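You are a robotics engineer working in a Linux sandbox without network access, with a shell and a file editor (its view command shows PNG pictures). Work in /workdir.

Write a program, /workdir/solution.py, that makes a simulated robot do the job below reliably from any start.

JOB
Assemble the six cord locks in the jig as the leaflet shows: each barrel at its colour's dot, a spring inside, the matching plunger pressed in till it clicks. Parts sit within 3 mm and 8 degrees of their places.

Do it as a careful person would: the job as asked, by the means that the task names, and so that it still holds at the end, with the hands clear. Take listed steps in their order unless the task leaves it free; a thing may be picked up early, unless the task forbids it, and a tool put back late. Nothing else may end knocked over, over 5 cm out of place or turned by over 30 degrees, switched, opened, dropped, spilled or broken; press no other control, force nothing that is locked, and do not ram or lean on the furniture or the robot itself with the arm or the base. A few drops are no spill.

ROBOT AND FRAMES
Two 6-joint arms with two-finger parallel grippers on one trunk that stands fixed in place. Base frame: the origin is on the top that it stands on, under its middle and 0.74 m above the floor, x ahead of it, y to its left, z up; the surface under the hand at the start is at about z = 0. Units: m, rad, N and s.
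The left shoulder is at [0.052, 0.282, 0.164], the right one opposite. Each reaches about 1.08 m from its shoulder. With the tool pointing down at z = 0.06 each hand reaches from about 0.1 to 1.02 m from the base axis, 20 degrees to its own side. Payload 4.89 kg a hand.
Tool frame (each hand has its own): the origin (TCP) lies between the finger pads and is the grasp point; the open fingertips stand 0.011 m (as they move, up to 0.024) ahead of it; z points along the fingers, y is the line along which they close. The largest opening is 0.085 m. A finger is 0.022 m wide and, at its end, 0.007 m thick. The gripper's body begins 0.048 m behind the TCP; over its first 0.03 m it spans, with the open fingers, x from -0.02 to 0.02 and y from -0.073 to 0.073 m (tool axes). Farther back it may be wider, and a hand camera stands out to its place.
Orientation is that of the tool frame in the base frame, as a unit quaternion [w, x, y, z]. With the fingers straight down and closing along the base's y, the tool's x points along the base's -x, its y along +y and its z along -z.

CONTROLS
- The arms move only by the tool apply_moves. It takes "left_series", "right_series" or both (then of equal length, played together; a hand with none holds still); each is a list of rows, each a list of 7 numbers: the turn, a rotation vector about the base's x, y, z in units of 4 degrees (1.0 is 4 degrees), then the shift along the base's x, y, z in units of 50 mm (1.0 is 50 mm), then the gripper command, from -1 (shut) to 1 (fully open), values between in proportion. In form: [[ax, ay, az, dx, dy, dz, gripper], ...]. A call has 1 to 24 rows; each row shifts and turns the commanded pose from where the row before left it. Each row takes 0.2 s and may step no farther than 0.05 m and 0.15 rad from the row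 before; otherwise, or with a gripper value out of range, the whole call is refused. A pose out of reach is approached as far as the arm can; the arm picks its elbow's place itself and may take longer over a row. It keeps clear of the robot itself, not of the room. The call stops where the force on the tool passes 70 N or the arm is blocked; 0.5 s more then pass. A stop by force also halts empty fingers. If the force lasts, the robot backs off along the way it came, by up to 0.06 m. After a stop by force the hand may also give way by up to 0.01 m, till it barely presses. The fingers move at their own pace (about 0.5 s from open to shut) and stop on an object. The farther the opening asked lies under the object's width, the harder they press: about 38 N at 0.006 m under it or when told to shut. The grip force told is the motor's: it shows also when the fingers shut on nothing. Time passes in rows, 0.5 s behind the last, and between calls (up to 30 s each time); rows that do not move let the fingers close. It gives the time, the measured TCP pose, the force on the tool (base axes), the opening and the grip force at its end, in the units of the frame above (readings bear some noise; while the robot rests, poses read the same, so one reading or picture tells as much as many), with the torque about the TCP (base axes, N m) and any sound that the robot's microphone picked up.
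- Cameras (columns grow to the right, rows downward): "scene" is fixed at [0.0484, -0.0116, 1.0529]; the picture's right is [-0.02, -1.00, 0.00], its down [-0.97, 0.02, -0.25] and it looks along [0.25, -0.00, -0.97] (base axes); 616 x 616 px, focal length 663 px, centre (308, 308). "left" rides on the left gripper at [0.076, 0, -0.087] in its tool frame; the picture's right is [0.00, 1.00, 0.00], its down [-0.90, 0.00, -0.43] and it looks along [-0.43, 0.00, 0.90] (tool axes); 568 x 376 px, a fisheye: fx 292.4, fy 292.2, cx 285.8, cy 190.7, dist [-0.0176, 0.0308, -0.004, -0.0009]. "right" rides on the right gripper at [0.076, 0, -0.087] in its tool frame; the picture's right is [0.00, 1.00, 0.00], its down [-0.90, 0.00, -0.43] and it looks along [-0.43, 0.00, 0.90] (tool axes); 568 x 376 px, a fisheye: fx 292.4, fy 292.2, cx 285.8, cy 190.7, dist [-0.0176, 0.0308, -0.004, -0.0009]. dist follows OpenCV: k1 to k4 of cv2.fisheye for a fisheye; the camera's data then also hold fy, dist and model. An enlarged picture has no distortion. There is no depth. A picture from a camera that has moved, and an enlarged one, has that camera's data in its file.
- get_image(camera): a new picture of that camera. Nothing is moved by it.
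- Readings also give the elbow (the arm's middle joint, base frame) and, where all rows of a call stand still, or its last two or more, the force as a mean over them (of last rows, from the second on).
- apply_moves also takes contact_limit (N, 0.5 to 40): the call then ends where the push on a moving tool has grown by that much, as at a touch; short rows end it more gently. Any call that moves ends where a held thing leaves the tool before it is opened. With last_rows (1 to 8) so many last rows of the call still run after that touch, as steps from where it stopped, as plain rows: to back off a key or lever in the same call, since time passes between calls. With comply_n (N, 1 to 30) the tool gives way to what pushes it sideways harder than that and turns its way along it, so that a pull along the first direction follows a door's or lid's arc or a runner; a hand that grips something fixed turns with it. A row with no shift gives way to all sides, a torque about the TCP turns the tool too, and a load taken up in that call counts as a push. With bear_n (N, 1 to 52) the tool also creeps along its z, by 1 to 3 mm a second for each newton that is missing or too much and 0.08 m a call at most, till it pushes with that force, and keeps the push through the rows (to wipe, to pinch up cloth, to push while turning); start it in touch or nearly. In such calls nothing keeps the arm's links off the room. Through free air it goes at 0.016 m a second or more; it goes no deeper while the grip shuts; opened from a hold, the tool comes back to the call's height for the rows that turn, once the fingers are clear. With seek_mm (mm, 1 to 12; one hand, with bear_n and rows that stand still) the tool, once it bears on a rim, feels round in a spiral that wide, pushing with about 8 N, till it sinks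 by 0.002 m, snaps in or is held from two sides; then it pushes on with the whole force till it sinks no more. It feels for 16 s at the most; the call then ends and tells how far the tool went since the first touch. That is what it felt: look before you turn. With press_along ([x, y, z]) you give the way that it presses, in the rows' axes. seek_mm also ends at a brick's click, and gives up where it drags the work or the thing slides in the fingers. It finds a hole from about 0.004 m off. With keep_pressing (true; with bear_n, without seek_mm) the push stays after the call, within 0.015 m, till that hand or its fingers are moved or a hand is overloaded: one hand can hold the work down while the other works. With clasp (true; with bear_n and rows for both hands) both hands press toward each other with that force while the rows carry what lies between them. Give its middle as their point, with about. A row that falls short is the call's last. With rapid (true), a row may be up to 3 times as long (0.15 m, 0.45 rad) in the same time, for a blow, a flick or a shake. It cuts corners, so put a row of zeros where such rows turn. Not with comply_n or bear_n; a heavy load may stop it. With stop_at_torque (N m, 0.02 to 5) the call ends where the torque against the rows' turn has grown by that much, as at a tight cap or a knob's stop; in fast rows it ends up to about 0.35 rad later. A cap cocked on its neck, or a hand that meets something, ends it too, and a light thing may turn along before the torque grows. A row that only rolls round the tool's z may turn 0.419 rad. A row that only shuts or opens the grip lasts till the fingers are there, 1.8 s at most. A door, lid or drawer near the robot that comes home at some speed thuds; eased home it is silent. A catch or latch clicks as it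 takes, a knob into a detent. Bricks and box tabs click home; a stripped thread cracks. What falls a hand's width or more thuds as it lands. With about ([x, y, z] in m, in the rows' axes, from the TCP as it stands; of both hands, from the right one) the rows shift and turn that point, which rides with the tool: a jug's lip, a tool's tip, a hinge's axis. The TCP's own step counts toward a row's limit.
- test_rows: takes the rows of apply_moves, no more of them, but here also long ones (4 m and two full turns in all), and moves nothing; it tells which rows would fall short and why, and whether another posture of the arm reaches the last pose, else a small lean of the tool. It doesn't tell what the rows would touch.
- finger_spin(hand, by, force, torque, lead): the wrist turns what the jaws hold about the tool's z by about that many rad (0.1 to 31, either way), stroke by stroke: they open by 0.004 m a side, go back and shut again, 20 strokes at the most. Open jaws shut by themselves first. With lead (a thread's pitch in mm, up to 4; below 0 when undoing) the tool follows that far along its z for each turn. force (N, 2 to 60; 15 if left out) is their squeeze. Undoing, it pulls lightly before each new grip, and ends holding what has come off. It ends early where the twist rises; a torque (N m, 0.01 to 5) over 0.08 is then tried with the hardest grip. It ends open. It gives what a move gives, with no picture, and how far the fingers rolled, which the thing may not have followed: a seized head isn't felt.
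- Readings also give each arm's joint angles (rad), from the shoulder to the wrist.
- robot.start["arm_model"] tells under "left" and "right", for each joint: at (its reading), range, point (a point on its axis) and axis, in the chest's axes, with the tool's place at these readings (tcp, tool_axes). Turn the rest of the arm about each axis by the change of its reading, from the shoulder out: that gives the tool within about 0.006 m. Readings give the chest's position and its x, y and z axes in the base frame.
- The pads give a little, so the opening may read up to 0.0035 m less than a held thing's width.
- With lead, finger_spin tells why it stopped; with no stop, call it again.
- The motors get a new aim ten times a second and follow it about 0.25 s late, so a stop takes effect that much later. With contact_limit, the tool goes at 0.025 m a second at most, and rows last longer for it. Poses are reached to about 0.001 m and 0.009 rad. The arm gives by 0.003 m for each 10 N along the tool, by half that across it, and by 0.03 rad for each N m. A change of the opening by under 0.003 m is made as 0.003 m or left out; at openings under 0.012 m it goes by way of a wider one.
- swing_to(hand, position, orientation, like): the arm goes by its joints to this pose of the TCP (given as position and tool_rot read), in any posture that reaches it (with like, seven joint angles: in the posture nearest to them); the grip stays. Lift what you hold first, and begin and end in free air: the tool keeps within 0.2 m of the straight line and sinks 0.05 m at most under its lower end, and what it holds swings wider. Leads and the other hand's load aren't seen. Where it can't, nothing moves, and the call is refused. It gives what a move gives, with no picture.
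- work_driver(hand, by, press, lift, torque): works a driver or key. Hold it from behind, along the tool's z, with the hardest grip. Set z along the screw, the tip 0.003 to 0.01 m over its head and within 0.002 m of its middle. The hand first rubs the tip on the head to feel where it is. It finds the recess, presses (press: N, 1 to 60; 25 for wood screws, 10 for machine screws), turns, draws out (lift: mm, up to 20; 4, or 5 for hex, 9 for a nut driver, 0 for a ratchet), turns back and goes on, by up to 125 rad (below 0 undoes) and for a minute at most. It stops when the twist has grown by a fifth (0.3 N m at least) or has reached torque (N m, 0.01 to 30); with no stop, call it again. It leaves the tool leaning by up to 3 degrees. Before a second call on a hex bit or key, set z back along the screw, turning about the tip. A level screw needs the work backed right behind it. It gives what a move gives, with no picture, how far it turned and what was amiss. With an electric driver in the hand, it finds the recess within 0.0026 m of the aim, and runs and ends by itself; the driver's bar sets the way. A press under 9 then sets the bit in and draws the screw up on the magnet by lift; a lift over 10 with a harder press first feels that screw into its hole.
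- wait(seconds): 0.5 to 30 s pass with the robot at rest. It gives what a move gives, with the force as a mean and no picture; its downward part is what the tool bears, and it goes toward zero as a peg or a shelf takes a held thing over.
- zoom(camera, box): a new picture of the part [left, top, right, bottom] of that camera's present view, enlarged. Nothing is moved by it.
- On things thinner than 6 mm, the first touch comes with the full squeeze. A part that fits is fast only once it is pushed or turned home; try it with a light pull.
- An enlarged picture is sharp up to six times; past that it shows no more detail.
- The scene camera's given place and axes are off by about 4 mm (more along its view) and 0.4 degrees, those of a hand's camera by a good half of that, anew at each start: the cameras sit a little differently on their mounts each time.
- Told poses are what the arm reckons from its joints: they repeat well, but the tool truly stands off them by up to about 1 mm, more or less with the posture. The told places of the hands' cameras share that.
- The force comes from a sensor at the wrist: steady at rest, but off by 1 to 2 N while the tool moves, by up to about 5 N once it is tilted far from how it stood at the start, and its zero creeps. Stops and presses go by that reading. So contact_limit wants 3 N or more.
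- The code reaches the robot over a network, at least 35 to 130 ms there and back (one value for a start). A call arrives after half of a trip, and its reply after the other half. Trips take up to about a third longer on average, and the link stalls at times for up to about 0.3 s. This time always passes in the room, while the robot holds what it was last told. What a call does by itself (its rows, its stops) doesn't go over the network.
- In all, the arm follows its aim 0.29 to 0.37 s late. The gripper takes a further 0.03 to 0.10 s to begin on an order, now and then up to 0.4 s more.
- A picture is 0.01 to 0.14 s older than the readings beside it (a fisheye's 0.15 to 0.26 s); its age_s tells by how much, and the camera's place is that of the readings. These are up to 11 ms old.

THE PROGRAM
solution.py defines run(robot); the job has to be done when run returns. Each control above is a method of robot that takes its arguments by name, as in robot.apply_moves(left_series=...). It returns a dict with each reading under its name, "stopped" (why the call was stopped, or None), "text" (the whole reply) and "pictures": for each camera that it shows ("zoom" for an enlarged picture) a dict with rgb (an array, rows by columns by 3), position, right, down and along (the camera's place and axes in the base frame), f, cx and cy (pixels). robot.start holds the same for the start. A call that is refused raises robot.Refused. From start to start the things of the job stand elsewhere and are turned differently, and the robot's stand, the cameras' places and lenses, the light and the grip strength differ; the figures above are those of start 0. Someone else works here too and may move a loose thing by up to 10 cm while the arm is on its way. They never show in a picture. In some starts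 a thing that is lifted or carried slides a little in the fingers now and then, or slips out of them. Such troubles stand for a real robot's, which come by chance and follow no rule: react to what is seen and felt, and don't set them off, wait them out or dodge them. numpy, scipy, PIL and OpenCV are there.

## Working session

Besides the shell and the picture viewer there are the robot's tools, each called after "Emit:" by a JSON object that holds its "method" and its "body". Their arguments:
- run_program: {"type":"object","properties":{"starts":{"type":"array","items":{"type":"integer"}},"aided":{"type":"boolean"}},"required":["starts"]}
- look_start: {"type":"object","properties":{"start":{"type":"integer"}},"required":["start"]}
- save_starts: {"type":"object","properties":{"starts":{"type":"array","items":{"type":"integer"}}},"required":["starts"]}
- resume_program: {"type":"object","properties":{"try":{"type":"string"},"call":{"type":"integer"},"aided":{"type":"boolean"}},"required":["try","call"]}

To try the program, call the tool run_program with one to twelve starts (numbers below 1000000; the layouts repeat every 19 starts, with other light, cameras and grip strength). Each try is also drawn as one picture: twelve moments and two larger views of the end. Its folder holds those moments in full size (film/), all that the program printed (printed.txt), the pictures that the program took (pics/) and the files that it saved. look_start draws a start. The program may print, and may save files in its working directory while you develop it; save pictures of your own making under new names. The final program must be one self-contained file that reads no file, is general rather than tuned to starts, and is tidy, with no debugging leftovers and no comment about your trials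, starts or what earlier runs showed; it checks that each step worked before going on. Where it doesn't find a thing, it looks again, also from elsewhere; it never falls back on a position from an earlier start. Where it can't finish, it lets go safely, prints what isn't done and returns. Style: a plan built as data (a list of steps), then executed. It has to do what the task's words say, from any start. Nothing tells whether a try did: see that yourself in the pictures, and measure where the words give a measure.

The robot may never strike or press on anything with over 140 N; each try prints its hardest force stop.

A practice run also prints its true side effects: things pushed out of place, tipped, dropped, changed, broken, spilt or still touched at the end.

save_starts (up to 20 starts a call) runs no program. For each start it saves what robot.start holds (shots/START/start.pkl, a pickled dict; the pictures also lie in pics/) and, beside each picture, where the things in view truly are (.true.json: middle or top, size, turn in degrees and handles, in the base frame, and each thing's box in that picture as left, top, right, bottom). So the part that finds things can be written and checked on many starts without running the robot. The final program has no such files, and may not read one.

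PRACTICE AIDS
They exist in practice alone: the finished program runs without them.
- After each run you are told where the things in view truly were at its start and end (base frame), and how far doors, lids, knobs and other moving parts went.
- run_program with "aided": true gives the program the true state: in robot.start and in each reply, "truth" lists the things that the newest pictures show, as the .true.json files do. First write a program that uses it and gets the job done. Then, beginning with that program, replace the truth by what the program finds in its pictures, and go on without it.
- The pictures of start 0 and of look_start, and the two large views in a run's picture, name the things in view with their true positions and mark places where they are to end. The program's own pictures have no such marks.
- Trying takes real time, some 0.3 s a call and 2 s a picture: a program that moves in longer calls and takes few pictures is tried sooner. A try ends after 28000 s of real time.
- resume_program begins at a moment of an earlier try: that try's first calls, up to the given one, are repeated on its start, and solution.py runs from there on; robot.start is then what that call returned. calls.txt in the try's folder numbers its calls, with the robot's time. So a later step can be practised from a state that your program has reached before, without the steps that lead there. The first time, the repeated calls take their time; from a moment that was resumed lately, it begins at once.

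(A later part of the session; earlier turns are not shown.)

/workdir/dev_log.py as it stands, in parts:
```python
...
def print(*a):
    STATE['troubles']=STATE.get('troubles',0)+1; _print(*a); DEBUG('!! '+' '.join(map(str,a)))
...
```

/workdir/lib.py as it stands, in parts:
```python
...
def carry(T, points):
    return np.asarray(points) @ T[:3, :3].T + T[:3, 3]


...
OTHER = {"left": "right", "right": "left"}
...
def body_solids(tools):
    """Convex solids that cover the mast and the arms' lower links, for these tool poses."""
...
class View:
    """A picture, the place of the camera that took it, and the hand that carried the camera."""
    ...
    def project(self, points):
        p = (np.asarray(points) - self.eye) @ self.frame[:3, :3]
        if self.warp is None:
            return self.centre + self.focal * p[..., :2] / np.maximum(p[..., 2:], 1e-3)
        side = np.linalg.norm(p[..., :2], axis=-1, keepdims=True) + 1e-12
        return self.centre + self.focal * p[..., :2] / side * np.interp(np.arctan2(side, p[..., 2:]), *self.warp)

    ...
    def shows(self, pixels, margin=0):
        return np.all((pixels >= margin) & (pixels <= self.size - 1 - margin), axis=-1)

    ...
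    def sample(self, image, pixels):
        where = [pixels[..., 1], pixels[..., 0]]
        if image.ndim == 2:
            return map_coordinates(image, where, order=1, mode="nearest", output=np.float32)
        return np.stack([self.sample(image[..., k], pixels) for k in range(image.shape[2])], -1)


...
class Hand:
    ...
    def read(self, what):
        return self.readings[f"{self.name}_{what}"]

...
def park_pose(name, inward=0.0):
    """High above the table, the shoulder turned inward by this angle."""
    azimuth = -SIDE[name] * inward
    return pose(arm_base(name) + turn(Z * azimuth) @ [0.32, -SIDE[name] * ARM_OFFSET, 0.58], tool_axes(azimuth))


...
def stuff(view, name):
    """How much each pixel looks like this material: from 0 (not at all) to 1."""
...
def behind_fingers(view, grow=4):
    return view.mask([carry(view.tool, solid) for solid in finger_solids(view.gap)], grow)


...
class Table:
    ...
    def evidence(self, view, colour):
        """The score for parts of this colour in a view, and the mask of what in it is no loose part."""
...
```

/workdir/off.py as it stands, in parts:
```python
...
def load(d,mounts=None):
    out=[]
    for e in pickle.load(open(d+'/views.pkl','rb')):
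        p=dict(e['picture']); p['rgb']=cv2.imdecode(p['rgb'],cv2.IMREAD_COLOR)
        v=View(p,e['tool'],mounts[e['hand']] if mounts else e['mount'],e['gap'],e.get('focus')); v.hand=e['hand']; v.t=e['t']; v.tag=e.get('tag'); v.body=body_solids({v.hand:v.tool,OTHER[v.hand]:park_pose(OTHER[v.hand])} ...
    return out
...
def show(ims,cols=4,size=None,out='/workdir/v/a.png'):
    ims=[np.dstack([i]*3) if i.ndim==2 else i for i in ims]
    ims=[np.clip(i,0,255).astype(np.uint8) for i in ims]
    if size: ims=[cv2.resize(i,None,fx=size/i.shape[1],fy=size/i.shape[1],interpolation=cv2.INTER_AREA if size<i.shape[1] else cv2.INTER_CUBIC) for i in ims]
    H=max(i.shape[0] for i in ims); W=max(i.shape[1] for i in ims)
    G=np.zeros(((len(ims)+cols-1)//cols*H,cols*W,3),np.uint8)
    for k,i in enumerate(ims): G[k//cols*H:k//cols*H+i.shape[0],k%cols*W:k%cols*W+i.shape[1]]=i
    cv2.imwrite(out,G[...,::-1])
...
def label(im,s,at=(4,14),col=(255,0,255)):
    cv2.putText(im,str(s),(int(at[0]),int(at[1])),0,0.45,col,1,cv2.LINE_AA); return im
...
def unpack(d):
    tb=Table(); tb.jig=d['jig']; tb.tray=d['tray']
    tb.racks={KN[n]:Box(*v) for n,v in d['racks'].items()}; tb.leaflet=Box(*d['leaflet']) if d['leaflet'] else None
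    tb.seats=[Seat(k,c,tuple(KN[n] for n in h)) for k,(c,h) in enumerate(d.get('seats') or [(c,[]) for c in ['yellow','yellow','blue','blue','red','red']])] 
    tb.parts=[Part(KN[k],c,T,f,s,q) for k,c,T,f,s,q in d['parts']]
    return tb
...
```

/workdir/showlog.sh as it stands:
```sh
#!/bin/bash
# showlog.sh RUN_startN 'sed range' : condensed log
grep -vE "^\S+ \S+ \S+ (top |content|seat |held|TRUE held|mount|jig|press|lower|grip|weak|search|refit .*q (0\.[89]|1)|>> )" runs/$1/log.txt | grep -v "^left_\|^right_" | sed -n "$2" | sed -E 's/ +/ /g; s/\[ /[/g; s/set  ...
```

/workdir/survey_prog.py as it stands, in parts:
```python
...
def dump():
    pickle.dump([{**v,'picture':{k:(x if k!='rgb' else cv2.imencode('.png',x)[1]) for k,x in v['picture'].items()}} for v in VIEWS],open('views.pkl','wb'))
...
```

Emit:
{"method": "run_program", "body": {"starts": [90,76,91,87,78,82,84,93], "aided": true}}

```text
start 90: the program ran to its end; ended at 1003 s after 721 calls; force stops 0; side effects: none; picture: runs/032_start90/film.png
truly, at the start (base frame, m): red barrel middle [0.25, 0.383, 0.018], turned -106.0 degrees; small spring middle [0.212, 0.179, 0.017], turned -89.0 degrees; red barrel middle [0.228, 0.443, 0.018], turned -128.0 degrees; small spring middle [0.114, 0.213, 0.008], turned 38.0 degrees; blue barrel middle [0.191, 0.361, 0.018], turned -111.0 degrees; small spring middle [0.148, -0.016, 0.008], turned -90.0 degrees; blue barrel middle [0.269, 0.424, 0.018], turned -94.0 degrees; small spring middle [0.119, 0.055, 0.008], turned 112.0 degrees; yellow barrel middle [0.209, 0.402, 0.018], turned -120.0 degrees; small spring middle [0.167, 0.062, 0.008], turned -49.0 degrees; yellow barrel middle [0.231, 0.342, 0.018], turned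 -103.0 degrees; small spring middle [0.109, -0.012, 0.008], turned 70.0 degrees; red plunger middle [0.108, -0.125, 0.007], turned 129.0 degrees; red plunger middle [0.307, -0.265, 0.017], turned -90.0 degrees; blue plunger middle [0.239, -0.073, 0.007], turned 131.0 degrees; blue plunger middle [0.394, -0.069, 0.007], turned 145.0 degrees
truly, at the end (base frame, m): red barrel middle [0.295, 0.137, 0.026], turned -90.0 degrees; red barrel middle [0.295, 0.182, 0.026], turned -89.0 degrees; blue barrel middle [0.295, 0.047, 0.026], turned 89.0 degrees; blue barrel middle [0.295, 0.092, 0.026], turned -89.0 degrees; yellow barrel middle [0.295, 0.002, 0.026], turned 87.0 degrees; yellow barrel middle [0.295, -0.043, 0.026], turned -87.0 degrees; red plunger middle [0.295, 0.182, 0.042], turned 90.0 degrees; red plunger middle [0.295, 0.137, 0.042], turned -91.0 degrees; blue plunger middle [0.295, 0.092, 0.042], turned 89.0 degrees; blue plunger middle [0.295, 0.047, 0.042], turned 89.0 degrees; yellow plunger middle [0.295, -0.043, 0.042], turned 91.0 degrees; yellow plunger middle [0.295, 0.002, 0.042], turned -93.0 degrees
set the barrel in seat 2: there is no free way for the arm
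set the plunger in seat 1: the arm fell short
All six cord locks are assembled.

start 76: the program ran to its end; ended at 806 s after 585 calls; force stops 0; side effects: none; picture: runs/032_start76/film.png
truly, at the start (base frame, m): red barrel middle [0.256, 0.249, 0.018], turned -50.0 degrees; red barrel middle [0.194, 0.263, 0.018], turned -72.0 degrees; blue barrel middle [0.242, 0.187, 0.018], turned -55.0 degrees; blue barrel middle [0.232, 0.287, 0.018], turned -38.0 degrees; yellow barrel middle [0.218, 0.225, 0.018], turned -64.0 degrees; yellow barrel middle [0.28, 0.211, 0.018], turned -47.0 degrees; small spring middle [0.252, -0.215, 0.008], turned -161.0 degrees; red plunger middle [0.234, -0.277, 0.007], turned 139.0 degrees; red plunger middle [0.527, -0.317, 0.007], turned 27.0 degrees; blue plunger middle [0.312, -0.275, 0.017], turned -90.0 degrees; blue plunger middle [0.357, -0.32, 0.017], turned -90.0 degrees; yellow plunger middle [0.243, -0.333, 0.007], turned 93.0 degrees; yellow plunger middle [0.358, -0.197, 0.009], turned 115.0 degrees; leaflet middle [0.575, 0.025, 0.133], turned -90.0 degrees; plunger holder middle [0.335, -0.32, 0.008], turned -90.0 degrees; spring holder middle [0.245, -0.03, 0.007], turned -90.0 degrees
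truly, at the end (base frame, m): red barrel middle [0.345, 0.083, 0.026], turned -92.0 degrees; red barrel middle [0.345, 0.038, 0.026], turned -89.0 degrees; blue barrel middle [0.345, -0.052, 0.026], turned 90.0 degrees; blue barrel middle [0.345, -0.007, 0.026], turned 89.0 degrees; yellow barrel middle [0.345, -0.098, 0.026], turned 90.0 degrees; yellow barrel middle [0.345, -0.142, 0.026], turned -86.0 degrees; red plunger middle [0.345, 0.038, 0.042], turned 91.0 degrees; red plunger middle [0.345, 0.083, 0.042], turned 87.0 degrees; blue plunger middle [0.345, -0.052, 0.042], turned -90.0 degrees; blue plunger middle [0.345, -0.007, 0.042], turned -90.0 degrees; yellow plunger middle [0.345, -0.098, 0.042], turned 90.0 degrees; yellow plunger middle [0.345, -0.142, 0.042], turned 90.0 degrees
All six cord locks are assembled.

start 91: the program ran to its end; ended at 1282 s after 814 calls; force stops 0; side effects: none; picture: runs/032_start91/film.png
truly, at the start (base frame, m): red barrel middle [0.396, 0.375, 0.018], turned -87.0 degrees; small spring middle [0.156, 0.174, 0.008], turned 178.0 degrees; red barrel middle [0.355, 0.424, 0.018], turned -109.0 degrees; blue barrel middle [0.348, 0.334, 0.018], turned -92.0 degrees; small spring middle [0.294, 0.135, 0.008], turned -37.0 degrees; blue barrel middle [0.4, 0.42, 0.018], turned -75.0 degrees; small spring middle [0.14, 0.071, 0.008], turned 54.0 degrees; yellow barrel middle [0.351, 0.379, 0.018], turned -101.0 degrees; yellow barrel middle [0.393, 0.33, 0.018], turned -84.0 degrees; red plunger middle [0.259, -0.231, 0.017], turned -98.0 degrees; red plunger middle [0.518, -0.207, 0.007], turned -112.0 degrees; blue plunger middle [0.322, -0.092, 0.008], turned 76.0 degrees; blue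 plunger middle [0.454, -0.214, 0.007], turned 164.0 degrees; yellow plunger middle [0.253, -0.275, 0.017], turned -98.0 degrees; yellow plunger middle [0.403, -0.047, 0.007], turned 120.0 degrees; leaflet middle [0.59, 0.121, 0.133], turned -92.0 degrees
truly, at the end (base frame, m): red barrel middle [0.345, 0.183, 0.026], turned 90.0 degrees; red barrel middle [0.345, 0.137, 0.026], turned 89.0 degrees; blue barrel middle [0.345, 0.093, 0.026], turned 90.0 degrees; blue barrel middle [0.345, 0.048, 0.026], turned -92.0 degrees; yellow barrel middle [0.345, -0.043, 0.026], turned 90.0 degrees; yellow barrel middle [0.345, 0.002, 0.026], turned 87.0 degrees; red plunger middle [0.345, 0.137, 0.042], turned -91.0 degrees; red plunger middle [0.345, 0.183, 0.043], turned 90.0 degrees; blue plunger middle [0.345, 0.093, 0.042], turned -92.0 degrees; blue plunger middle [0.345, 0.048, 0.042], turned 88.0 degrees; yellow plunger middle [0.345, -0.043, 0.042], turned -90.0 degrees; yellow plunger middle [0.345, 0.002, 0.042], turned 87.0 degrees; spring holder middle [0.245, 0.07, 0.007], turned -90.0 degrees; plunger holder middle [0.282, -0.234, 0.008], turned -98.0 degrees; leaflet middle [0.59, 0.121, 0.133], turned -92.0 degrees
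set the spring in seat 3: it is not in the fingers
set the plunger in seat 3: the blue plunger cannot be gripped where it lies
set the plunger in seat 6: the arm fell short
set the plunger in seat 6: there is no free way for the arm
set the plunger in seat 6: there is no free way for the arm
set the plunger in seat 6: there is no free way for the arm
set the plunger in seat 6: there is no free way for the arm
set the plunger in seat 6: there is no free way for the arm
set the plunger in seat 6: there is no free way for the arm
set the plunger in seat 6: there is no free way for the arm
f, half), repeat=2)]), **how)
           ~~~~~~~~~~~~^^^^^^^^^^^^^^^^^^^^^^^^^^^^^^^^^^^^^^^^^^^^^^^^^^^^^^^^^^^^^^^^^^^^^^^^^^^^^^^^^^^^^^^
  File "solution.py", line 1536, in look_at
    self.travel(T)
    ~~~~~~~~~~~^^^
  File "solution.py", line 1498, in travel
    self.hand.follow(route)
    ~~~~~~~~~~~~~~~~^^^^^^^
  File "solution.py", line 392, in follow
    stopped = self.send(rows, **options)
  File "solution.py", line 381, in send
    return self.take_in(self.robot.apply_moves(**{f"{self.name}_series": series}, **options))
                        ~~~~~~~~~~~~~~~~~~~~~~^^^^^^^^^^^^^^^^^^^^^^^^^^^^^^^^^^^^^^^^^^^^^^
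  File "solution.py", line 1987, in f
    if STATE['calls']>MAXCALLS or STATE.get('troubles',0)>MAXTROUBLES: raise RuntimeError('dev guard')
                                                                       ^^^^^^^^^^^^^^^^^^^^^^^^^^^^^^^
RuntimeError: dev guard

start 87: the program ran to its end; ended at 877 s after 620 calls; force stops 0; side effects: none; picture: runs/032_start87/film.png
truly, at the start (base frame, m): red barrel middle [0.251, 0.304, 0.018], turned -94.0 degrees; small spring middle [0.245, 0.06, 0.008], turned 66.0 degrees; red barrel middle [0.216, 0.357, 0.018], turned -116.0 degrees; small spring middle [0.233, 0.006, 0.008], turned 78.0 degrees; blue barrel middle [0.198, 0.269, 0.018], turned -99.0 degrees; blue barrel middle [0.26, 0.348, 0.018], turned -82.0 degrees; small spring middle [0.142, 0.009, 0.008], turned -172.0 degrees; yellow barrel middle [0.207, 0.313, 0.018], turned -108.0 degrees; small spring middle [0.228, -0.15, 0.008], turned 53.0 degrees; yellow barrel middle [0.242, 0.26, 0.018], turned -91.0 degrees; small spring middle [0.128, -0.038, 0.008], turned -65.0 degrees; red plunger middle [0.173, -0.261, 0.017], turned -90.0 degrees; red plunger middle [0.247, -0.382, 0.007], turned 28.0 degrees; blue plunger middle [0.286, -0.268, 0.007], turned -88.0 degrees; blue plunger middle [0.218, -0.261, 0.017], turned -90.0 degrees; yellow plunger middle [0.173, -0.306, 0.017], turned -90.0 degrees
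truly, at the end (base frame, m): red barrel middle [0.295, 0.083, 0.026], turned -92.0 degrees; red barrel middle [0.295, 0.038, 0.026], turned 90.0 degrees; blue barrel middle [0.295, -0.052, 0.026], turned -92.0 degrees; blue barrel middle [0.295, -0.007, 0.026], turned 92.0 degrees; yellow barrel middle [0.295, -0.143, 0.026], turned 90.0 degrees; yellow barrel middle [0.295, -0.098, 0.026], turned -93.0 degrees; red plunger middle [0.295, 0.038, 0.042], turned -90.0 degrees; red plunger middle [0.295, 0.083, 0.042], turned 90.0 degrees; blue plunger middle [0.295, -0.007, 0.042], turned -91.0 degrees; blue plunger middle [0.295, -0.052, 0.042], turned -91.0 degrees; yellow plunger middle [0.295, -0.143, 0.042], turned -90.0 degrees; yellow plunger middle [0.295, -0.098, 0.042], turned -93.0 degrees
set the barrel in seat 3: the blue barrel is no longer there
All six cord locks are assembled.

start 78: the program ran to its end; ended at 861 s after 601 calls; force stops 0; side effects: none; picture: runs/032_start78/film.png
truly, at the start (base frame, m): red barrel middle [0.258, 0.403, 0.018], turned -110.0 degrees; small spring middle [0.257, 0.276, 0.008], turned -112.0 degrees; red barrel middle [0.239, 0.463, 0.018], turned -132.0 degrees; small spring middle [0.363, 0.147, 0.008], turned 11.0 degrees; blue barrel middle [0.198, 0.384, 0.018], turned -115.0 degrees; blue barrel middle [0.279, 0.443, 0.018], turned -98.0 degrees; small spring middle [0.166, 0.043, 0.008], turned -46.0 degrees; yellow barrel middle [0.218, 0.424, 0.018], turned -124.0 degrees; small spring middle [0.134, -0.012, 0.008], turned -77.0 degrees; yellow barrel middle [0.237, 0.363, 0.018], turned -107.0 degrees; red plunger middle [0.195, -0.185, 0.017], turned -74.0 degrees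; red plunger middle [0.406, -0.259, 0.007], turned -113.0 degrees; blue plunger middle [0.182, -0.142, 0.017], turned -74.0 degrees; blue plunger middle [0.344, -0.042, 0.007], turned -109.0 degrees; yellow plunger middle [0.208, -0.228, 0.017], turned -74.0 degrees; yellow plunger middle [0.194, -0.04, 0.007], turned 0.0 degrees
truly, at the end (base frame, m): red barrel middle [0.295, 0.188, 0.026], turned -90.0 degrees; red barrel middle [0.295, 0.232, 0.026], turned 89.0 degrees; blue barrel middle [0.295, 0.142, 0.026], turned 88.0 degrees; blue barrel middle [0.295, 0.097, 0.026], turned -92.0 degrees; yellow barrel middle [0.295, 0.052, 0.026], turned 90.0 degrees; yellow barrel middle [0.295, 0.008, 0.026], turned -90.0 degrees; red plunger middle [0.295, 0.188, 0.042], turned 88.0 degrees; red plunger middle [0.295, 0.232, 0.042], turned -93.0 degrees; blue plunger middle [0.295, 0.097, 0.042], turned -91.0 degrees; blue plunger middle [0.295, 0.142, 0.042], turned 88.0 degrees; yellow plunger middle [0.295, 0.008, 0.042], turned 90.0 degrees; yellow plunger middle [0.295, 0.052, 0.042], turned 90.0 degrees
set the barrel in seat 2: there is no free way for the arm
All six cord locks are assembled.

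start 82: the program ran to its end; ended at 1312 s after 830 calls; force stops 0; side effects: none; picture: runs/032_start82/film.png
truly, at the start (base frame, m): red barrel middle [0.331, 0.316, 0.018], turned -88.0 degrees; red barrel middle [0.291, 0.366, 0.018], turned -110.0 degrees; small spring middle [0.189, 0.169, 0.008], turned -7.0 degrees; blue barrel middle [0.282, 0.277, 0.018], turned -93.0 degrees; small spring middle [0.142, 0.027, 0.008], turned -97.0 degrees; blue barrel middle [0.336, 0.361, 0.018], turned -76.0 degrees; small spring middle [0.132, -0.059, 0.008], turned 30.0 degrees; yellow barrel middle [0.286, 0.321, 0.018], turned -102.0 degrees; small spring middle [0.104, -0.033, 0.008], turned -137.0 degrees; yellow barrel middle [0.326, 0.272, 0.018], turned -85.0 degrees; red plunger middle [0.094, -0.198, 0.007], turned 111.0 degrees; red plunger middle [0.448, -0.335, 0.007], turned -72.0 degrees; blue plunger middle [0.221, -0.17, 0.007], turned 152.0 degrees; blue plunger middle [0.307, -0.27, 0.017], turned -90.0 degrees; yellow plunger middle [0.164, -0.215, 0.007], turned -3.0 degrees; yellow plunger middle [0.32, -0.161, 0.007], turned 37.0 degrees
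truly, at the end (base frame, m): red barrel middle [0.331, 0.316, 0.018], turned -88.0 degrees; red barrel middle [0.291, 0.366, 0.018], turned -110.0 degrees; blue barrel middle [0.282, 0.277, 0.018], turned -93.0 degrees; blue barrel middle [0.336, 0.361, 0.018], turned -76.0 degrees; yellow barrel middle [0.286, 0.321, 0.018], turned -102.0 degrees; yellow barrel middle [0.295, -0.092, 0.026], turned -90.0 degrees; small spring middle [0.093, -0.082, 0.008], turned 2.0 degrees; red plunger middle [0.094, -0.198, 0.007], turned 111.0 degrees; red plunger middle [0.448, -0.335, 0.007], turned -72.0 degrees; blue plunger middle [0.221, -0.17, 0.007], turned 152.0 degrees; blue plunger middle [0.307, -0.27, 0.017], turned -90.0 degrees; yellow plunger middle [0.164, -0.215, 0.007], turned -3.0 degrees; yellow plunger middle [0.32, -0.161, 0.007], turned 37.0 degrees; spring holder middle [0.195, 0.02, 0.007], turned -90.0 degrees; plunger holder middle [0.285, -0.27, 0.008], turned -90.0 degrees; leaflet middle [0.514, -0.02, 0.133], turned -100.0 degrees
set the barrel in seat 1: the yellow barrel is not where it seemed to be
set the barrel in seat 2: no yellow barrel is to be found
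set the barrel in seat 2: no yellow barrel is to be found
set the barrel in seat 2: no yellow barrel is to be found
set the barrel in seat 2: no yellow barrel is to be found
set the barrel in seat 2: no yellow barrel is to be found
set the barrel in seat 2: no yellow barrel is to be found
set the barrel in seat 2: no yellow barrel is to be found
set the barrel in seat 2: no yellow barrel is to be found
set the barrel in seat 2: no yellow barrel is to be found
set the barrel in seat 2: no yellow barrel is to be found
set the barrel in seat 2: no yellow barrel is to be found
set the barrel in seat 2: no yellow barrel is to be found
set the barrel in seat 2: no yellow barrel is to be found
set the barrel in seat 2: no yellow barrel is to be found
set the barrel in seat 2: no yellow barrel is to be found
set the barrel in seat 2: no yellow barrel is to be found
   ~~~~~~~~^^^^^^^^^^^^
  File "solution.py", line 1485, in use
    self.park()
    ~~~~~~~~~^^
  File "solution.py", line 1489, in park
    self.travel(park_pose(self.hand.name))
    ~~~~~~~~~~~^^^^^^^^^^^^^^^^^^^^^^^^^^^
  File "solution.py", line 1498, in travel
    self.hand.follow(route)
    ~~~~~~~~~~~~~~~~^^^^^^^
  File "solution.py", line 392, in follow
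    stopped = self.send(rows, **options)
  File "solution.py", line 381, in send
    return self.take_in(self.robot.apply_moves(**{f"{self.name}_series": series}, **options))
                        ~~~~~~~~~~~~~~~~~~~~~~^^^^^^^^^^^^^^^^^^^^^^^^^^^^^^^^^^^^^^^^^^^^^^
  File "solution.py", line 1987, in f
    if STATE['calls']>MAXCALLS or STATE.get('troubles',0)>MAXTROUBLES: raise RuntimeError('dev guard')
                                                                       ^^^^^^^^^^^^^^^^^^^^^^^^^^^^^^^
RuntimeError: dev guard

start 84: the program ran to its end; ended at 881 s after 618 calls; force stops 0; side effects: none; picture: runs/032_start84/film.png
truly, at the start (base frame, m): red barrel middle [0.259, 0.365, 0.018], turned -67.0 degrees; small spring middle [0.282, 0.228, 0.008], turned 127.0 degrees; red barrel middle [0.204, 0.397, 0.018], turned -89.0 degrees; small spring middle [0.207, 0.217, 0.008], turned -28.0 degrees; blue barrel middle [0.227, 0.31, 0.018], turned -72.0 degrees; blue barrel middle [0.248, 0.408, 0.018], turned -55.0 degrees; yellow barrel middle [0.215, 0.353, 0.018], turned -81.0 degrees; small spring middle [0.287, -0.068, 0.008], turned 158.0 degrees; yellow barrel middle [0.27, 0.321, 0.018], turned -64.0 degrees; small spring middle [0.256, -0.064, 0.008], turned 168.0 degrees; red plunger middle [0.312, -0.22, 0.017], turned -90.0 degrees; red plunger middle [0.484, -0.287, 0.007], turned -172.0 degrees; blue plunger middle [0.174, -0.069, 0.007], turned 167.0 degrees; blue plunger middle [0.413, -0.231, 0.007], turned -44.0 degrees; yellow plunger middle [0.368, -0.365, 0.007], turned 162.0 degrees; yellow plunger middle [0.435, -0.173, 0.007], turned -99.0 degrees
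truly, at the end (base frame, m): red barrel middle [0.345, 0.137, 0.026], turned -90.0 degrees; red barrel middle [0.345, 0.182, 0.026], turned 92.0 degrees; blue barrel middle [0.345, 0.092, 0.026], turned -94.0 degrees; blue barrel middle [0.345, 0.048, 0.026], turned -92.0 degrees; yellow barrel middle [0.345, -0.042, 0.026], turned 89.0 degrees; yellow barrel middle [0.345, 0.003, 0.026], turned 86.0 degrees; red plunger middle [0.345, 0.137, 0.042], turned -90.0 degrees; red plunger middle [0.345, 0.182, 0.042], turned 90.0 degrees; blue plunger middle [0.345, 0.048, 0.042], turned 90.0 degrees; blue plunger middle [0.345, 0.092, 0.042], turned -90.0 degrees; yellow plunger middle [0.345, -0.042, 0.042], turned 90.0 degrees; yellow plunger middle [0.345, 0.003, 0.042], turned 90.0 degrees
All six cord locks are assembled.

start 93: the program ran to its end; ended at 900 s after 630 calls; force stops 0; side effects: none; picture: runs/032_start93/film.png
truly, at the start (base frame, m): red barrel middle [0.267, 0.322, 0.018], turned -82.0 degrees; red barrel middle [0.222, 0.367, 0.018], turned -104.0 degrees; small spring middle [0.129, 0.159, 0.008], turned -42.0 degrees; blue barrel middle [0.222, 0.277, 0.018], turned -87.0 degrees; blue barrel middle [0.267, 0.367, 0.018], turned -70.0 degrees; small spring middle [0.201, 0.186, 0.008], turned 102.0 degrees; yellow barrel middle [0.222, 0.322, 0.018], turned -96.0 degrees; small spring middle [0.331, 0.032, 0.008], turned 39.0 degrees; yellow barrel middle [0.267, 0.277, 0.018], turned -79.0 degrees; small spring middle [0.109, -0.016, 0.008], turned -162.0 degrees; red plunger middle [0.202, -0.321, 0.017], turned -63.0 degrees; red plunger middle [0.262, -0.341, 0.017], turned -63.0 degrees; blue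 plunger middle [0.182, -0.126, 0.007], turned 76.0 degrees; blue plunger middle [0.242, -0.301, 0.017], turned -63.0 degrees; yellow plunger middle [0.222, -0.361, 0.017], turned -63.0 degrees; yellow plunger middle [0.394, -0.167, 0.007], turned 161.0 degrees
truly, at the end (base frame, m): red barrel middle [0.295, 0.087, 0.026], turned -90.0 degrees; red barrel middle [0.295, 0.132, 0.026], turned 90.0 degrees; blue barrel middle [0.295, 0.043, 0.026], turned -86.0 degrees; blue barrel middle [0.295, -0.003, 0.026], turned -93.0 degrees; yellow barrel middle [0.295, -0.047, 0.026], turned 92.0 degrees; yellow barrel middle [0.295, -0.092, 0.026], turned -90.0 degrees; red plunger middle [0.295, 0.132, 0.042], turned -90.0 degrees; red plunger middle [0.295, 0.087, 0.042], turned -90.0 degrees; blue plunger middle [0.295, 0.043, 0.042], turned -90.0 degrees; blue plunger middle [0.295, -0.003, 0.042], turned -90.0 degrees; yellow plunger middle [0.295, -0.092, 0.042], turned 90.0 degrees; yellow plunger middle [0.295, -0.047, 0.042], turned 90.0 degrees
set the barrel in seat 2: the arm fell short
set the plunger in seat 5: the arm fell short
All six cord locks are assembled.
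```

```bash
cd /workdir; ./showlog.sh 032_start82 '1,22p' 190; echo; grep -n -A14 "SHORT" runs/032_start91/log.txt | grep -vE "^\S+ \S+ \S+ (top |content|seat |held|TRUE held)" | sed -E 's/ +/ /g' | cut -c1-620 | head -24
```

```text
[50 v14 c46] survey 10 views 15 parts lacking {'yellow': 2, 'steel': 1}
[86 v24 c77] survey 10 views 13 parts lacking {'yellow': 1, 'steel': 4}
[92 v25 c80] TRUE 
[95 v26 c83] TRUE 
[664 v127 c424] inspect yellow barrel -> yellow barrel [326.5 271.3 17.3] axis [-0. 0. 10.] x [-0.9 10. -0. ] q 0.58
[664 v127 c424] !! barrel in seat 1: the yellow barrel is not where it seemed to be
[698 v137 c455] survey 10 views 11 parts lacking {'yellow': 2, 'steel': 5}
[705 v138 c458] TRUE 
[707 v139 c461] TRUE 
[1254 v243 c792] inspect yellow barrel -> yellow barrel [326.5 271.5 17.3] axis [-0. -0. 10.] x [-0.9 10. -0. ] q 0.71
[1260 v244 c795] hollow 33 163
[1260 v244 c795] yellow barrel for 0 at [326.5 271.5 17.3] left c0.4 -85/0>-90/-0 
[1265 v245 c799] refit [-0.3 -0.2 -0. ] -0 q 0.65
[1285 v247 c816] TRUE yellow barrel [295 -92 26] y-90.0 t0
[1305 v249 c824] inspect yellow plunger -> yellow plunger [164.9 -214.7 10.3] axis [-0.5 -9.9 1.5] x [10. -0.5 0.1] q 0.90
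[1312 v251 c830] inspect yellow plunger -> yellow plunger [319.2 -161.4 7.1] axis [6.1 -7.7 1.8] x [7.9 6.1 -0.8] q 0.91
[1312 v251 c830] !! barrel in seat 2: no yellow barrel is to be found
[1312 v251 c830] !! barrel in seat 2: no yellow barrel is to be found
[1312 v251 c830] !! barrel in seat 2: no yellow barrel is to be found
[1312 v251 c830] !! barrel in seat 2: no yellow barrel is to be found
[1312 v251 c830] !! barrel in seat 2: no yellow barrel is to be found
[1312 v251 c830] !! barrel in seat 2: no yellow barrel is to be found

253:[969 v107 c688] SHORT right aim [ 380. -286. 580.] 0/0 is [ 380.2 -286.1 576.6] 0/0 J [-0.0, -0.21, 0.0, 1.12, 0.9, 1.57, -0.0] t: 968.3
254-left_position: [0.3797, 0.2865, 0.5806]
255-left_tool_rot: [0.003, 0.0, 1.0, -0.001]
256-left_force: [1.4, -0.4, 0.4]
257-left_torque: [0.05, 0.17, -0.02]
258-left_finger_gap: 0.0
259-left_finger_force: 28.3
260-left_joint angles: [-0.003, -0.213, 0.0, 1.115, 0.908, 1.569, -0.003]
261-left_elbow: [-0.0301, 0.4131, 0.5791]
262-right_position: [0.3798, -0.2858, 0.5767]
263-right_tool_rot: [-0.003, -0.001, 1.0, 0.002]
264-right_force: [1.0, 0.6, -0.8
265-[969 v107 c688] !! set the plunger in seat 6: the arm fell short
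266-[988 v113 c706] survey 6 views 0 parts racks 2 tray True lacking {'red': 1}
267-[988 v113 c706] !! set the plunger in seat 6: there is no free way for the arm
```

```bash
cd /workdir && for s in 90 93 78; do grep -B2 -E "SHORT|no free way" runs/032_start$s/log.txt | sed -E 's/ +/ /g' | cut -c1-560; done; grep -h -E "twisted|sought" runs/032_*/log.txt | wc -l; grep -h -E "twist " runs/032_*/log.txt | awk '{print $5}' | sort | uniq -c; grep -h -E "twisted|sought" runs/032_*/log.txt | sed -E 's/.*to //; s/ +/ /g' | tr '\n' ' '
```

```text
[158 v35 c124] top barrel share 1.00 off 1.3 0.7
[158 v35 c124] content 0 yellow holds 0 dark 0.16 ring 0.00 rim 174
[162 v35 c125] !! set the barrel in seat 2: there is no free way for the arm
--
[573 v80 c421] twist 6 short -0.4
[575 v80 c423] twisted to [-0. -1.1 -0.2]
[580 v80 c427] SHORT right aim [348.2 -37.9 118.7] 5/13 is [348.1 -38.2 115.4] 5/13 J [0.58, 0.17, 0.0, 1.97, 1.94, 1.46, 0.48] t: 579.4
[116 v19 c86] twist 6 short -0.3
[118 v19 c88] twisted to [ 0.8 -0.5 -0.3]
[124 v19 c92] SHORT left aim [349.9 -42.6 118.7] 5/13 is [349.4 -43.2 115.5] 5/13 J [0.69, 0.29, 0.0, 1.82, 1.95, 1.41, 0.77] t: 122.6
--
[231 v37 c171] twist 6 short 0.0
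[233 v37 c173] twisted to [-0. 0.6 0. ]
[236 v37 c176] SHORT right aim [295.1 -1.9 84.4] 97/-0 is [295.2 -2.2 80.6] 97/-0 J [0.77, 0.16, 0.0, 2.14, 2.3, 1.57, -0.92] t: 235.2
--
[595 v73 c434] twist 6 short 0.1
[597 v73 c436] twisted to [-0.1 -1.4 0.1]
[601 v73 c439] SHORT right aim [279.8 -48.7 99. ] 5/-41 is [280.2 -48.8 95.8] 6/-40 J [1.01, 0.16, 0.0, 2.51, 3.16, 2.1, 0.78] t: 599.7
--
[754 v84 c539] press 3 force 20 [-1.7, -0.8, 20.2] z 52.4 True
[756 v84 c541] red plunger for 4 at [ 201.5 -321.4 16.5] right c2.7 -162/-20>0/-20 
[767 v84 c545] SHORT right aim [ 205.4 -320.2 77.2] -162/-20 is [ 203.8 -319. 79.6] -162/-20 J [-0.04, -0.55, 0.0, 2.62, 1.74, 1.69, 2.81] t: 765.7
[85 v17 c68] top barrel share 1.00 off 0.9 -0.3
[85 v17 c68] content 0 yellow holds 0 dark 0.18 ring 0.00 rim 202
[89 v17 c69] !! set the barrel in seat 2: there is no free way for the arm
--
[206 v27 c146] twist 6 short 0.4
[208 v27 c148] twisted to [0.4 0.2 0.4]
[212 v27 c151] SHORT right aim [295.3 95.6 84.1] 95/-10 is [295.2 95.7 79.2] 95/-10 J [0.85, 0.3, 0.0, 2.01, 2.43, 1.44, -0.81] t: 210.5
21
      3 -6
     21 6
[0.3 0. 0.5] [ 0.2 1.2 -0. ] [-0.3 -1.7 0.4] [ 1.3 0.6 -0.3] [0.4 0.2 0.4] [ 0.6 -1.1 0.8] [-0.2 -1.3 0.3] [-0. -1.1 -0.5] [ 1.4 -1.2 -0.9] [ 0.7 1. -0.2] [-0. -1.1 -0.2] [ 0.4 0.9 -0.4] [ 0.6 -2.4 -0.1] [ 0.1 -2. -0.9] [-0.1 -1.6 -0.3] [ 0.4 1.8 -0.4] [ 0. -1.1 0.1] [ 0.8 -0.5 -0.3] [-0. 0.6 0. ] [-0.1 -1.4 0.1] [ 0.4 2.1 -0.1] 
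```

```bash
cd /workdir && cat > t24.py <<'E'
exec(open('off.py').read())
E=pickle.load(open('runs/032_start82/views.pkl','rb'))
def mk(e):
    p=dict(e['picture']); p['rgb']=cv2.imdecode(p['rgb'],cv2.IMREAD_COLOR); v=View(p,e['tool'],e['mount'],e['gap'],e['focus'])
    v.body=body_solids({e['hand']:v.tool,OTHER[e['hand']]:park_pose(OTHER[e['hand']])}); return v
print([(k,e['hand'][0],e['tag'][:3]) for k,e in enumerate(E[:16])])
ims=[]
for k in (6,8,10,11,127,245):
    v=mk(E[k]); tb=unpack(E[20]['table']); s,h=tb.evidence(v,'steel')
    ims+=[label(v.rgb.copy(),f"{k} {E[k]['hand']} med {np.median(v.rgb.reshape(-1,3),0)}"),np.dstack([stuff(v,'yellow')*255,s*255,s*255])]
show(ims,4,size=380)
E
python3 t24.py
```

```text
[(0, 'l', 'get'), (1, 'l', 'get'), (2, 'r', 'get'), (3, 'r', 'get'), (4, 'r', 'sur'), (5, 'r', 'sur'), (6, 'r', 'sur'), (7, 'r', 'sur'), (8, 'r', 'sur'), (9, 'r', 'sur'), (10, 'l', 'sur'), (11, 'l', 'sur'), (12, 'l', 'sur'), (13, 'l', 'sur'), (14, 'l', 'sur'), (15, 'l', 'sur')]
```

View /workdir/v/a.png

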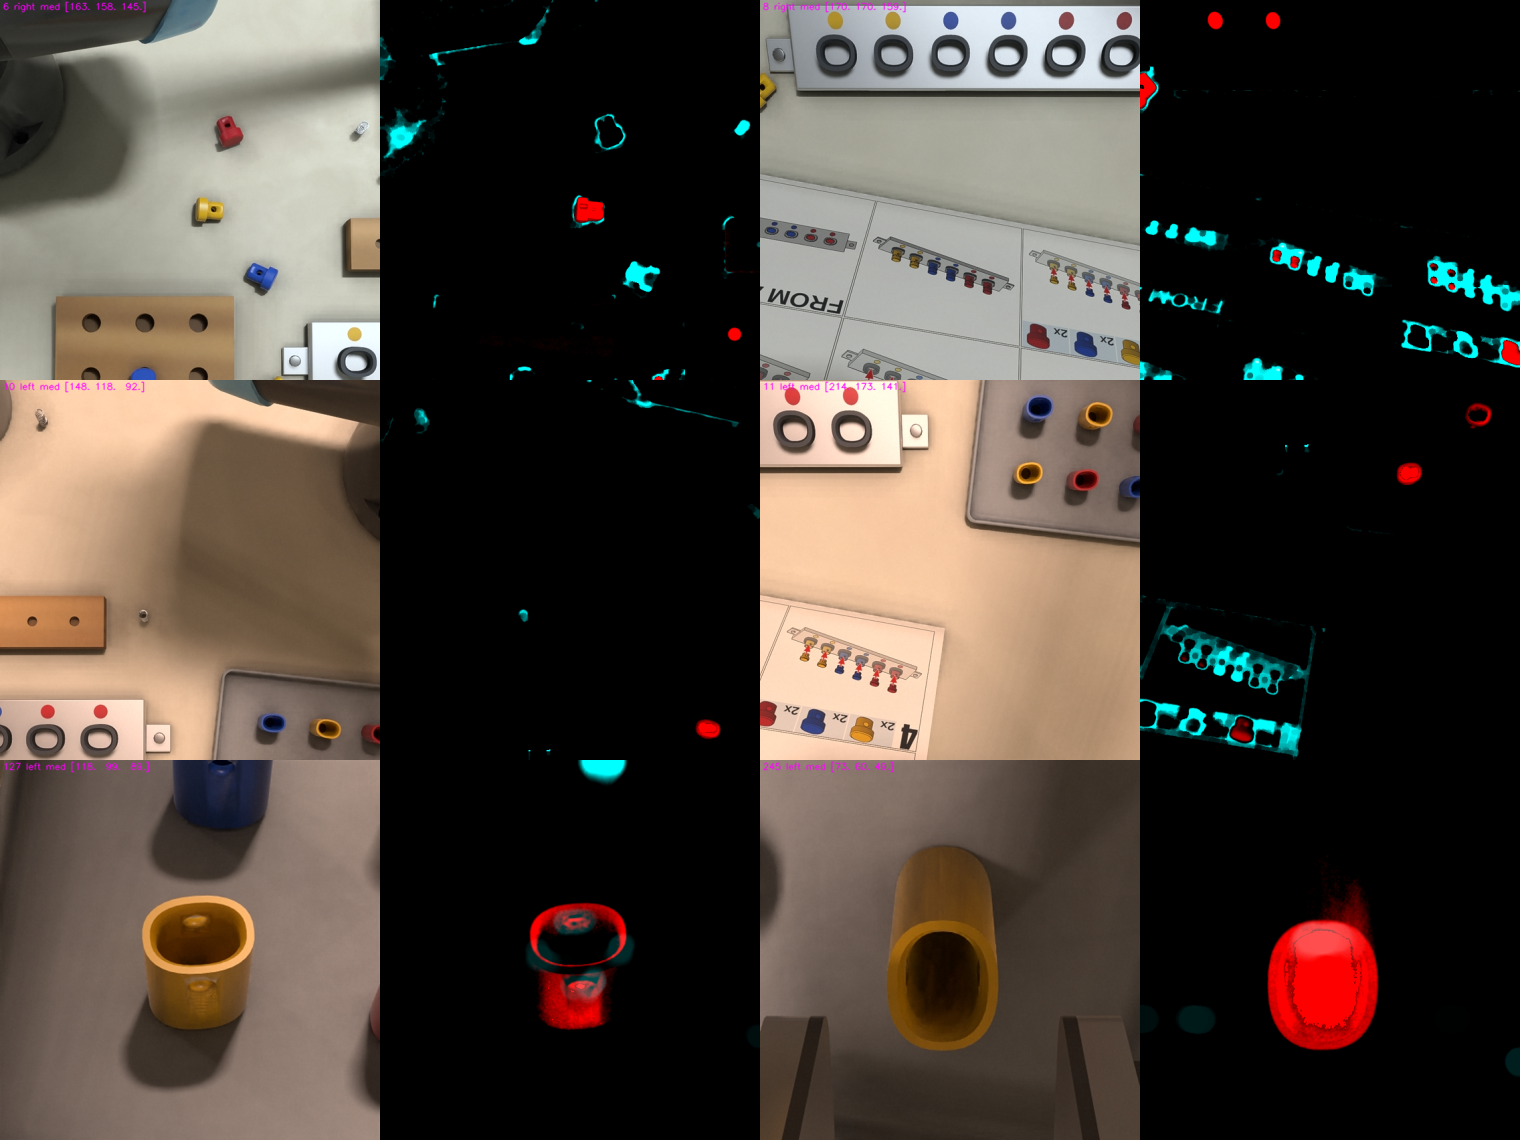

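```bash
cd /workdir && cat > t25.py <<'E'
exec(open('off.py').read())
def mk(e):
    p=dict(e['picture']); p['rgb']=cv2.imdecode(p['rgb'],cv2.IMREAD_COLOR); v=View(p,e['tool'],e['mount'],e['gap'],e['focus']); v.hand=e['hand']; return v
rows=[]; ims=[]; keep={}
for d in sorted(glob.glob('runs/02[2349]_*')+glob.glob('runs/03[02]_*')):
    if not os.path.exists(d+'/views.pkl'): continue
    E=pickle.load(open(d+'/views.pkl','rb'))
    if E[0]['tag']!='get_ready': continue
    tb=unpack(E[16]['table']); keep[d]=(E[:4],E[16]['table'])
    for e in (E[1],E[3]):
        v=mk(e); g=np.array(list(product(np.arange(0.15,0.45,0.01),np.arange(-0.6,0.6,0.01),[0]))); px=v.project(g); ok=v.shows(px,5); ok[ok]=v.sample(behind_fingers(v),px[ok])<0.5
        tab=np.median(v.sample(v.rgb,px[ok]),0)
        g=carry(tb.leaflet.frame,np.array(list(product([-0.075],np.arange(-0.19,0.19,0.01),np.arange(-0.13,0.13,0.01))))); px=v.project(g); ok=v.shows(px,5); ok[ok]=v.sample(behind_fingers(v),px[ok])<0.5
        pap=np.median(v.sample(v.rgb,px[ok]),0) if ok.sum()>20 else np.full(3,np.nan)
        al=np.median(v.rgb.reshape(-1,3),0); r=lambda c:np.log(c[[0,2]]/c[1])
        rows.append([*r(tab),*r(pap),*(r(tab)-r(pap)),*(r(al)-r(tab)),tab[1],pap[1],ok.sum(),int(d.split('start')[1])])
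        if int(d.split('start')[1]) in (82,65,48,93): ims.append(v.rgb)
pickle.dump(keep,open('/tmp/ready.pkl','wb'))
R=np.array(rows); print('tabR tabB papR papB difR difB allR allB tabG papG n'); print(np.nanpercentile(R[:,:-1],(0,5,25,50,75,95,100),axis=0).round(2))
print(R[np.argsort(R[:,0]-R[:,1])][[0,1,2,-5,-4,-3,-2,-1]].round(2)); show(ims[:8],4,size=380)
E
python3 t25.py
```

```text
tabR tabB papR papB difR difB allR allB tabG papG n
[[ -0.05  -0.2   -0.06  -0.14  -0.02  -0.12  -0.02  -0.03 135.93 155.32 920.  ]
 [ -0.02  -0.15  -0.03  -0.08   0.01  -0.08  -0.02  -0.01 145.82 172.34 936.45]
 [  0.02  -0.12  -0.    -0.06   0.01  -0.06  -0.01  -0.   157.28 189.24 958.  ]
 [  0.04  -0.09   0.01  -0.03   0.02  -0.06  -0.     0.   173.76 206.04 981.5 ]
 [  0.06  -0.07   0.04  -0.01   0.02  -0.05   0.03   0.01 193.63 235.84 988.  ]
 [  0.08  -0.04   0.06   0.01   0.04  -0.04   0.05   0.02 219.68 254.01 988.  ]
 [  0.22  -0.04   0.12   0.02   0.09  -0.03   0.07   0.02 249.3  254.72 988.  ]]
[[ -0.05  -0.05  -0.03   0.    -0.02  -0.05   0.01   0.01 210.4  254.11 988.    87.  ]
 [ -0.04  -0.06  -0.06   0.     0.02  -0.06   0.01   0.01 157.23 205.43 951.    57.  ]
 [ -0.01  -0.05  -0.02   0.01   0.01  -0.06  -0.02   0.02 150.24 162.27 947.    15.  ]
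 [  0.09  -0.13   0.07  -0.08   0.02  -0.06   0.02   0.   156.38 189.11 986.    93.  ]
 [  0.08  -0.15   0.04  -0.08   0.04  -0.07   0.01   0.01 187.99 239.23 959.    76.  ]
 [  0.07  -0.17   0.05  -0.1    0.02  -0.06  -0.     0.   174.84 208.68 943.    46.  ]
 [  0.09  -0.17   0.07  -0.11   0.02  -0.06  -0.    -0.   155.58 197.01 983.    90.  ]
 [  0.22  -0.2    0.12  -0.14   0.09  -0.06  -0.01   0.   179.8  224.92 984.    82.  ]]
```

View /workdir/v/a.png

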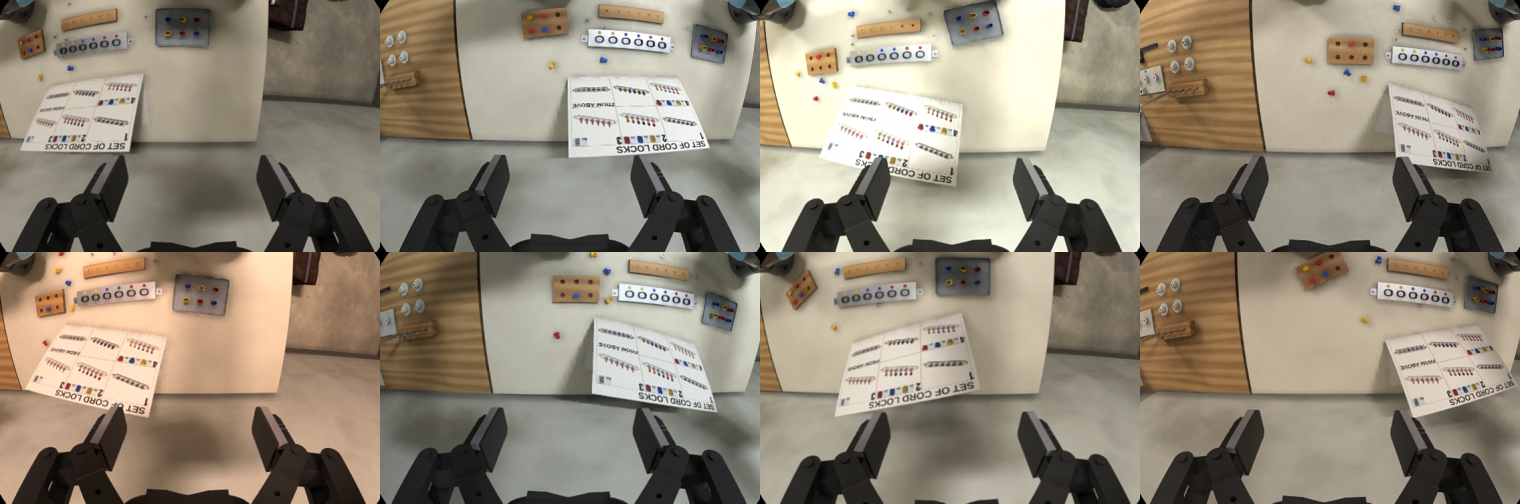

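Emit:
{"method": "save_starts", "body": {"starts": [1000,1001,1002,1003,1004,1005,1006,1007,1008,1009,1010,1011,1012,1013,1014,1015,1016,1017,1018,1019]}}

```text
shots/1000: start.pkl, pics/000_scene.true.json, pics/000_right.true.json, pics/000_left.true.json
shots/1001: start.pkl, pics/000_scene.true.json, pics/000_right.true.json, pics/000_left.true.json
shots/1002: start.pkl, pics/000_scene.true.json, pics/000_right.true.json, pics/000_left.true.json
shots/1003: start.pkl, pics/000_scene.true.json, pics/000_right.true.json, pics/000_left.true.json
shots/1004: start.pkl, pics/000_scene.true.json, pics/000_right.true.json, pics/000_left.true.json
shots/1005: start.pkl, pics/000_scene.true.json, pics/000_right.true.json, pics/000_left.true.json
shots/1006: start.pkl, pics/000_scene.true.json, pics/000_right.true.json, pics/000_left.true.json
shots/1007: start.pkl, pics/000_scene.true.json, pics/000_right.true.json, pics/000_left.true.json
shots/1008: start.pkl, pics/000_scene.true.json, pics/000_right.true.json, pics/000_left.true.json
shots/1009: start.pkl, pics/000_scene.true.json, pics/000_right.true.json, pics/000_left.true.json
shots/1010: start.pkl, pics/000_scene.true.json, pics/000_right.true.json, pics/000_left.true.json
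shots/1011: start.pkl, pics/000_scene.true.json, pics/000_right.true.json, pics/000_left.true.json
shots/1012: start.pkl, pics/000_scene.true.json, pics/000_right.true.json, pics/000_left.true.json
shots/1013: start.pkl, pics/000_scene.true.json, pics/000_right.true.json, pics/000_left.true.json
shots/1014: start.pkl, pics/000_scene.true.json, pics/000_right.true.json, pics/000_left.true.json
shots/1015: start.pkl, pics/000_scene.true.json, pics/000_right.true.json, pics/000_left.true.json
shots/1016: start.pkl, pics/000_scene.true.json, pics/000_right.true.json, pics/000_left.true.json
shots/1017: start.pkl, pics/000_scene.true.json, pics/000_right.true.json, pics/000_left.true.json
shots/1018: start.pkl, pics/000_scene.true.json, pics/000_right.true.json, pics/000_left.true.json
shots/1019: start.pkl, pics/000_scene.true.json, pics/000_right.true.json, pics/000_left.true.json
```

```bash
cd /workdir; ls shots | tr '\n' ' '; ls shots/1000 shots/1000/pics
```

```text
0 1 10 1000 1001 1002 1003 1004 1005 1006 1007 1008 1009 1010 1011 1012 1013 1014 1015 1016 1017 1018 1019 11 12 13 14 15 16 17 18 2 3 4 5 6 7 8 9 shots/1000:
pics
start.pkl

shots/1000/pics:
000_left.json
000_left.png
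000_left.true.json
000_right.json
000_right.png
000_right.true.json
000_scene.json
000_scene.png
000_scene.true.json
```

Emit:
{"method": "save_starts", "body": {"starts": [1020,1021,1022,1023,1024,1025,1026,1027,1028,1029,1030,1031,1032,1033,1034,1035,1036,1037,1038,1039]}}

```text
shots/1020: start.pkl, pics/000_scene.true.json, pics/000_right.true.json, pics/000_left.true.json
shots/1021: start.pkl, pics/000_scene.true.json, pics/000_right.true.json, pics/000_left.true.json
shots/1022: start.pkl, pics/000_scene.true.json, pics/000_right.true.json, pics/000_left.true.json
shots/1023: start.pkl, pics/000_scene.true.json, pics/000_right.true.json, pics/000_left.true.json
shots/1024: start.pkl, pics/000_scene.true.json, pics/000_right.true.json, pics/000_left.true.json
shots/1025: start.pkl, pics/000_scene.true.json, pics/000_right.true.json, pics/000_left.true.json
shots/1026: start.pkl, pics/000_scene.true.json, pics/000_right.true.json, pics/000_left.true.json
shots/1027: start.pkl, pics/000_scene.true.json, pics/000_right.true.json, pics/000_left.true.json
shots/1028: start.pkl, pics/000_scene.true.json, pics/000_right.true.json, pics/000_left.true.json
shots/1029: start.pkl, pics/000_scene.true.json, pics/000_right.true.json, pics/000_left.true.json
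shots/1030: start.pkl, pics/000_scene.true.json, pics/000_right.true.json, pics/000_left.true.json
shots/1031: start.pkl, pics/000_scene.true.json, pics/000_right.true.json, pics/000_left.true.json
shots/1032: start.pkl, pics/000_scene.true.json, pics/000_right.true.json, pics/000_left.true.json
shots/1033: start.pkl, pics/000_scene.true.json, pics/000_right.true.json, pics/000_left.true.json
shots/1034: start.pkl, pics/000_scene.true.json, pics/000_right.true.json, pics/000_left.true.json
shots/1035: start.pkl, pics/000_scene.true.json, pics/000_right.true.json, pics/000_left.true.json
shots/1036: start.pkl, pics/000_scene.true.json, pics/000_right.true.json, pics/000_left.true.json
shots/1037: start.pkl, pics/000_scene.true.json, pics/000_right.true.json, pics/000_left.true.json
shots/1038: start.pkl, pics/000_scene.true.json, pics/000_right.true.json, pics/000_left.true.json
shots/1039: start.pkl, pics/000_scene.true.json, pics/000_right.true.json, pics/000_left.true.json
```

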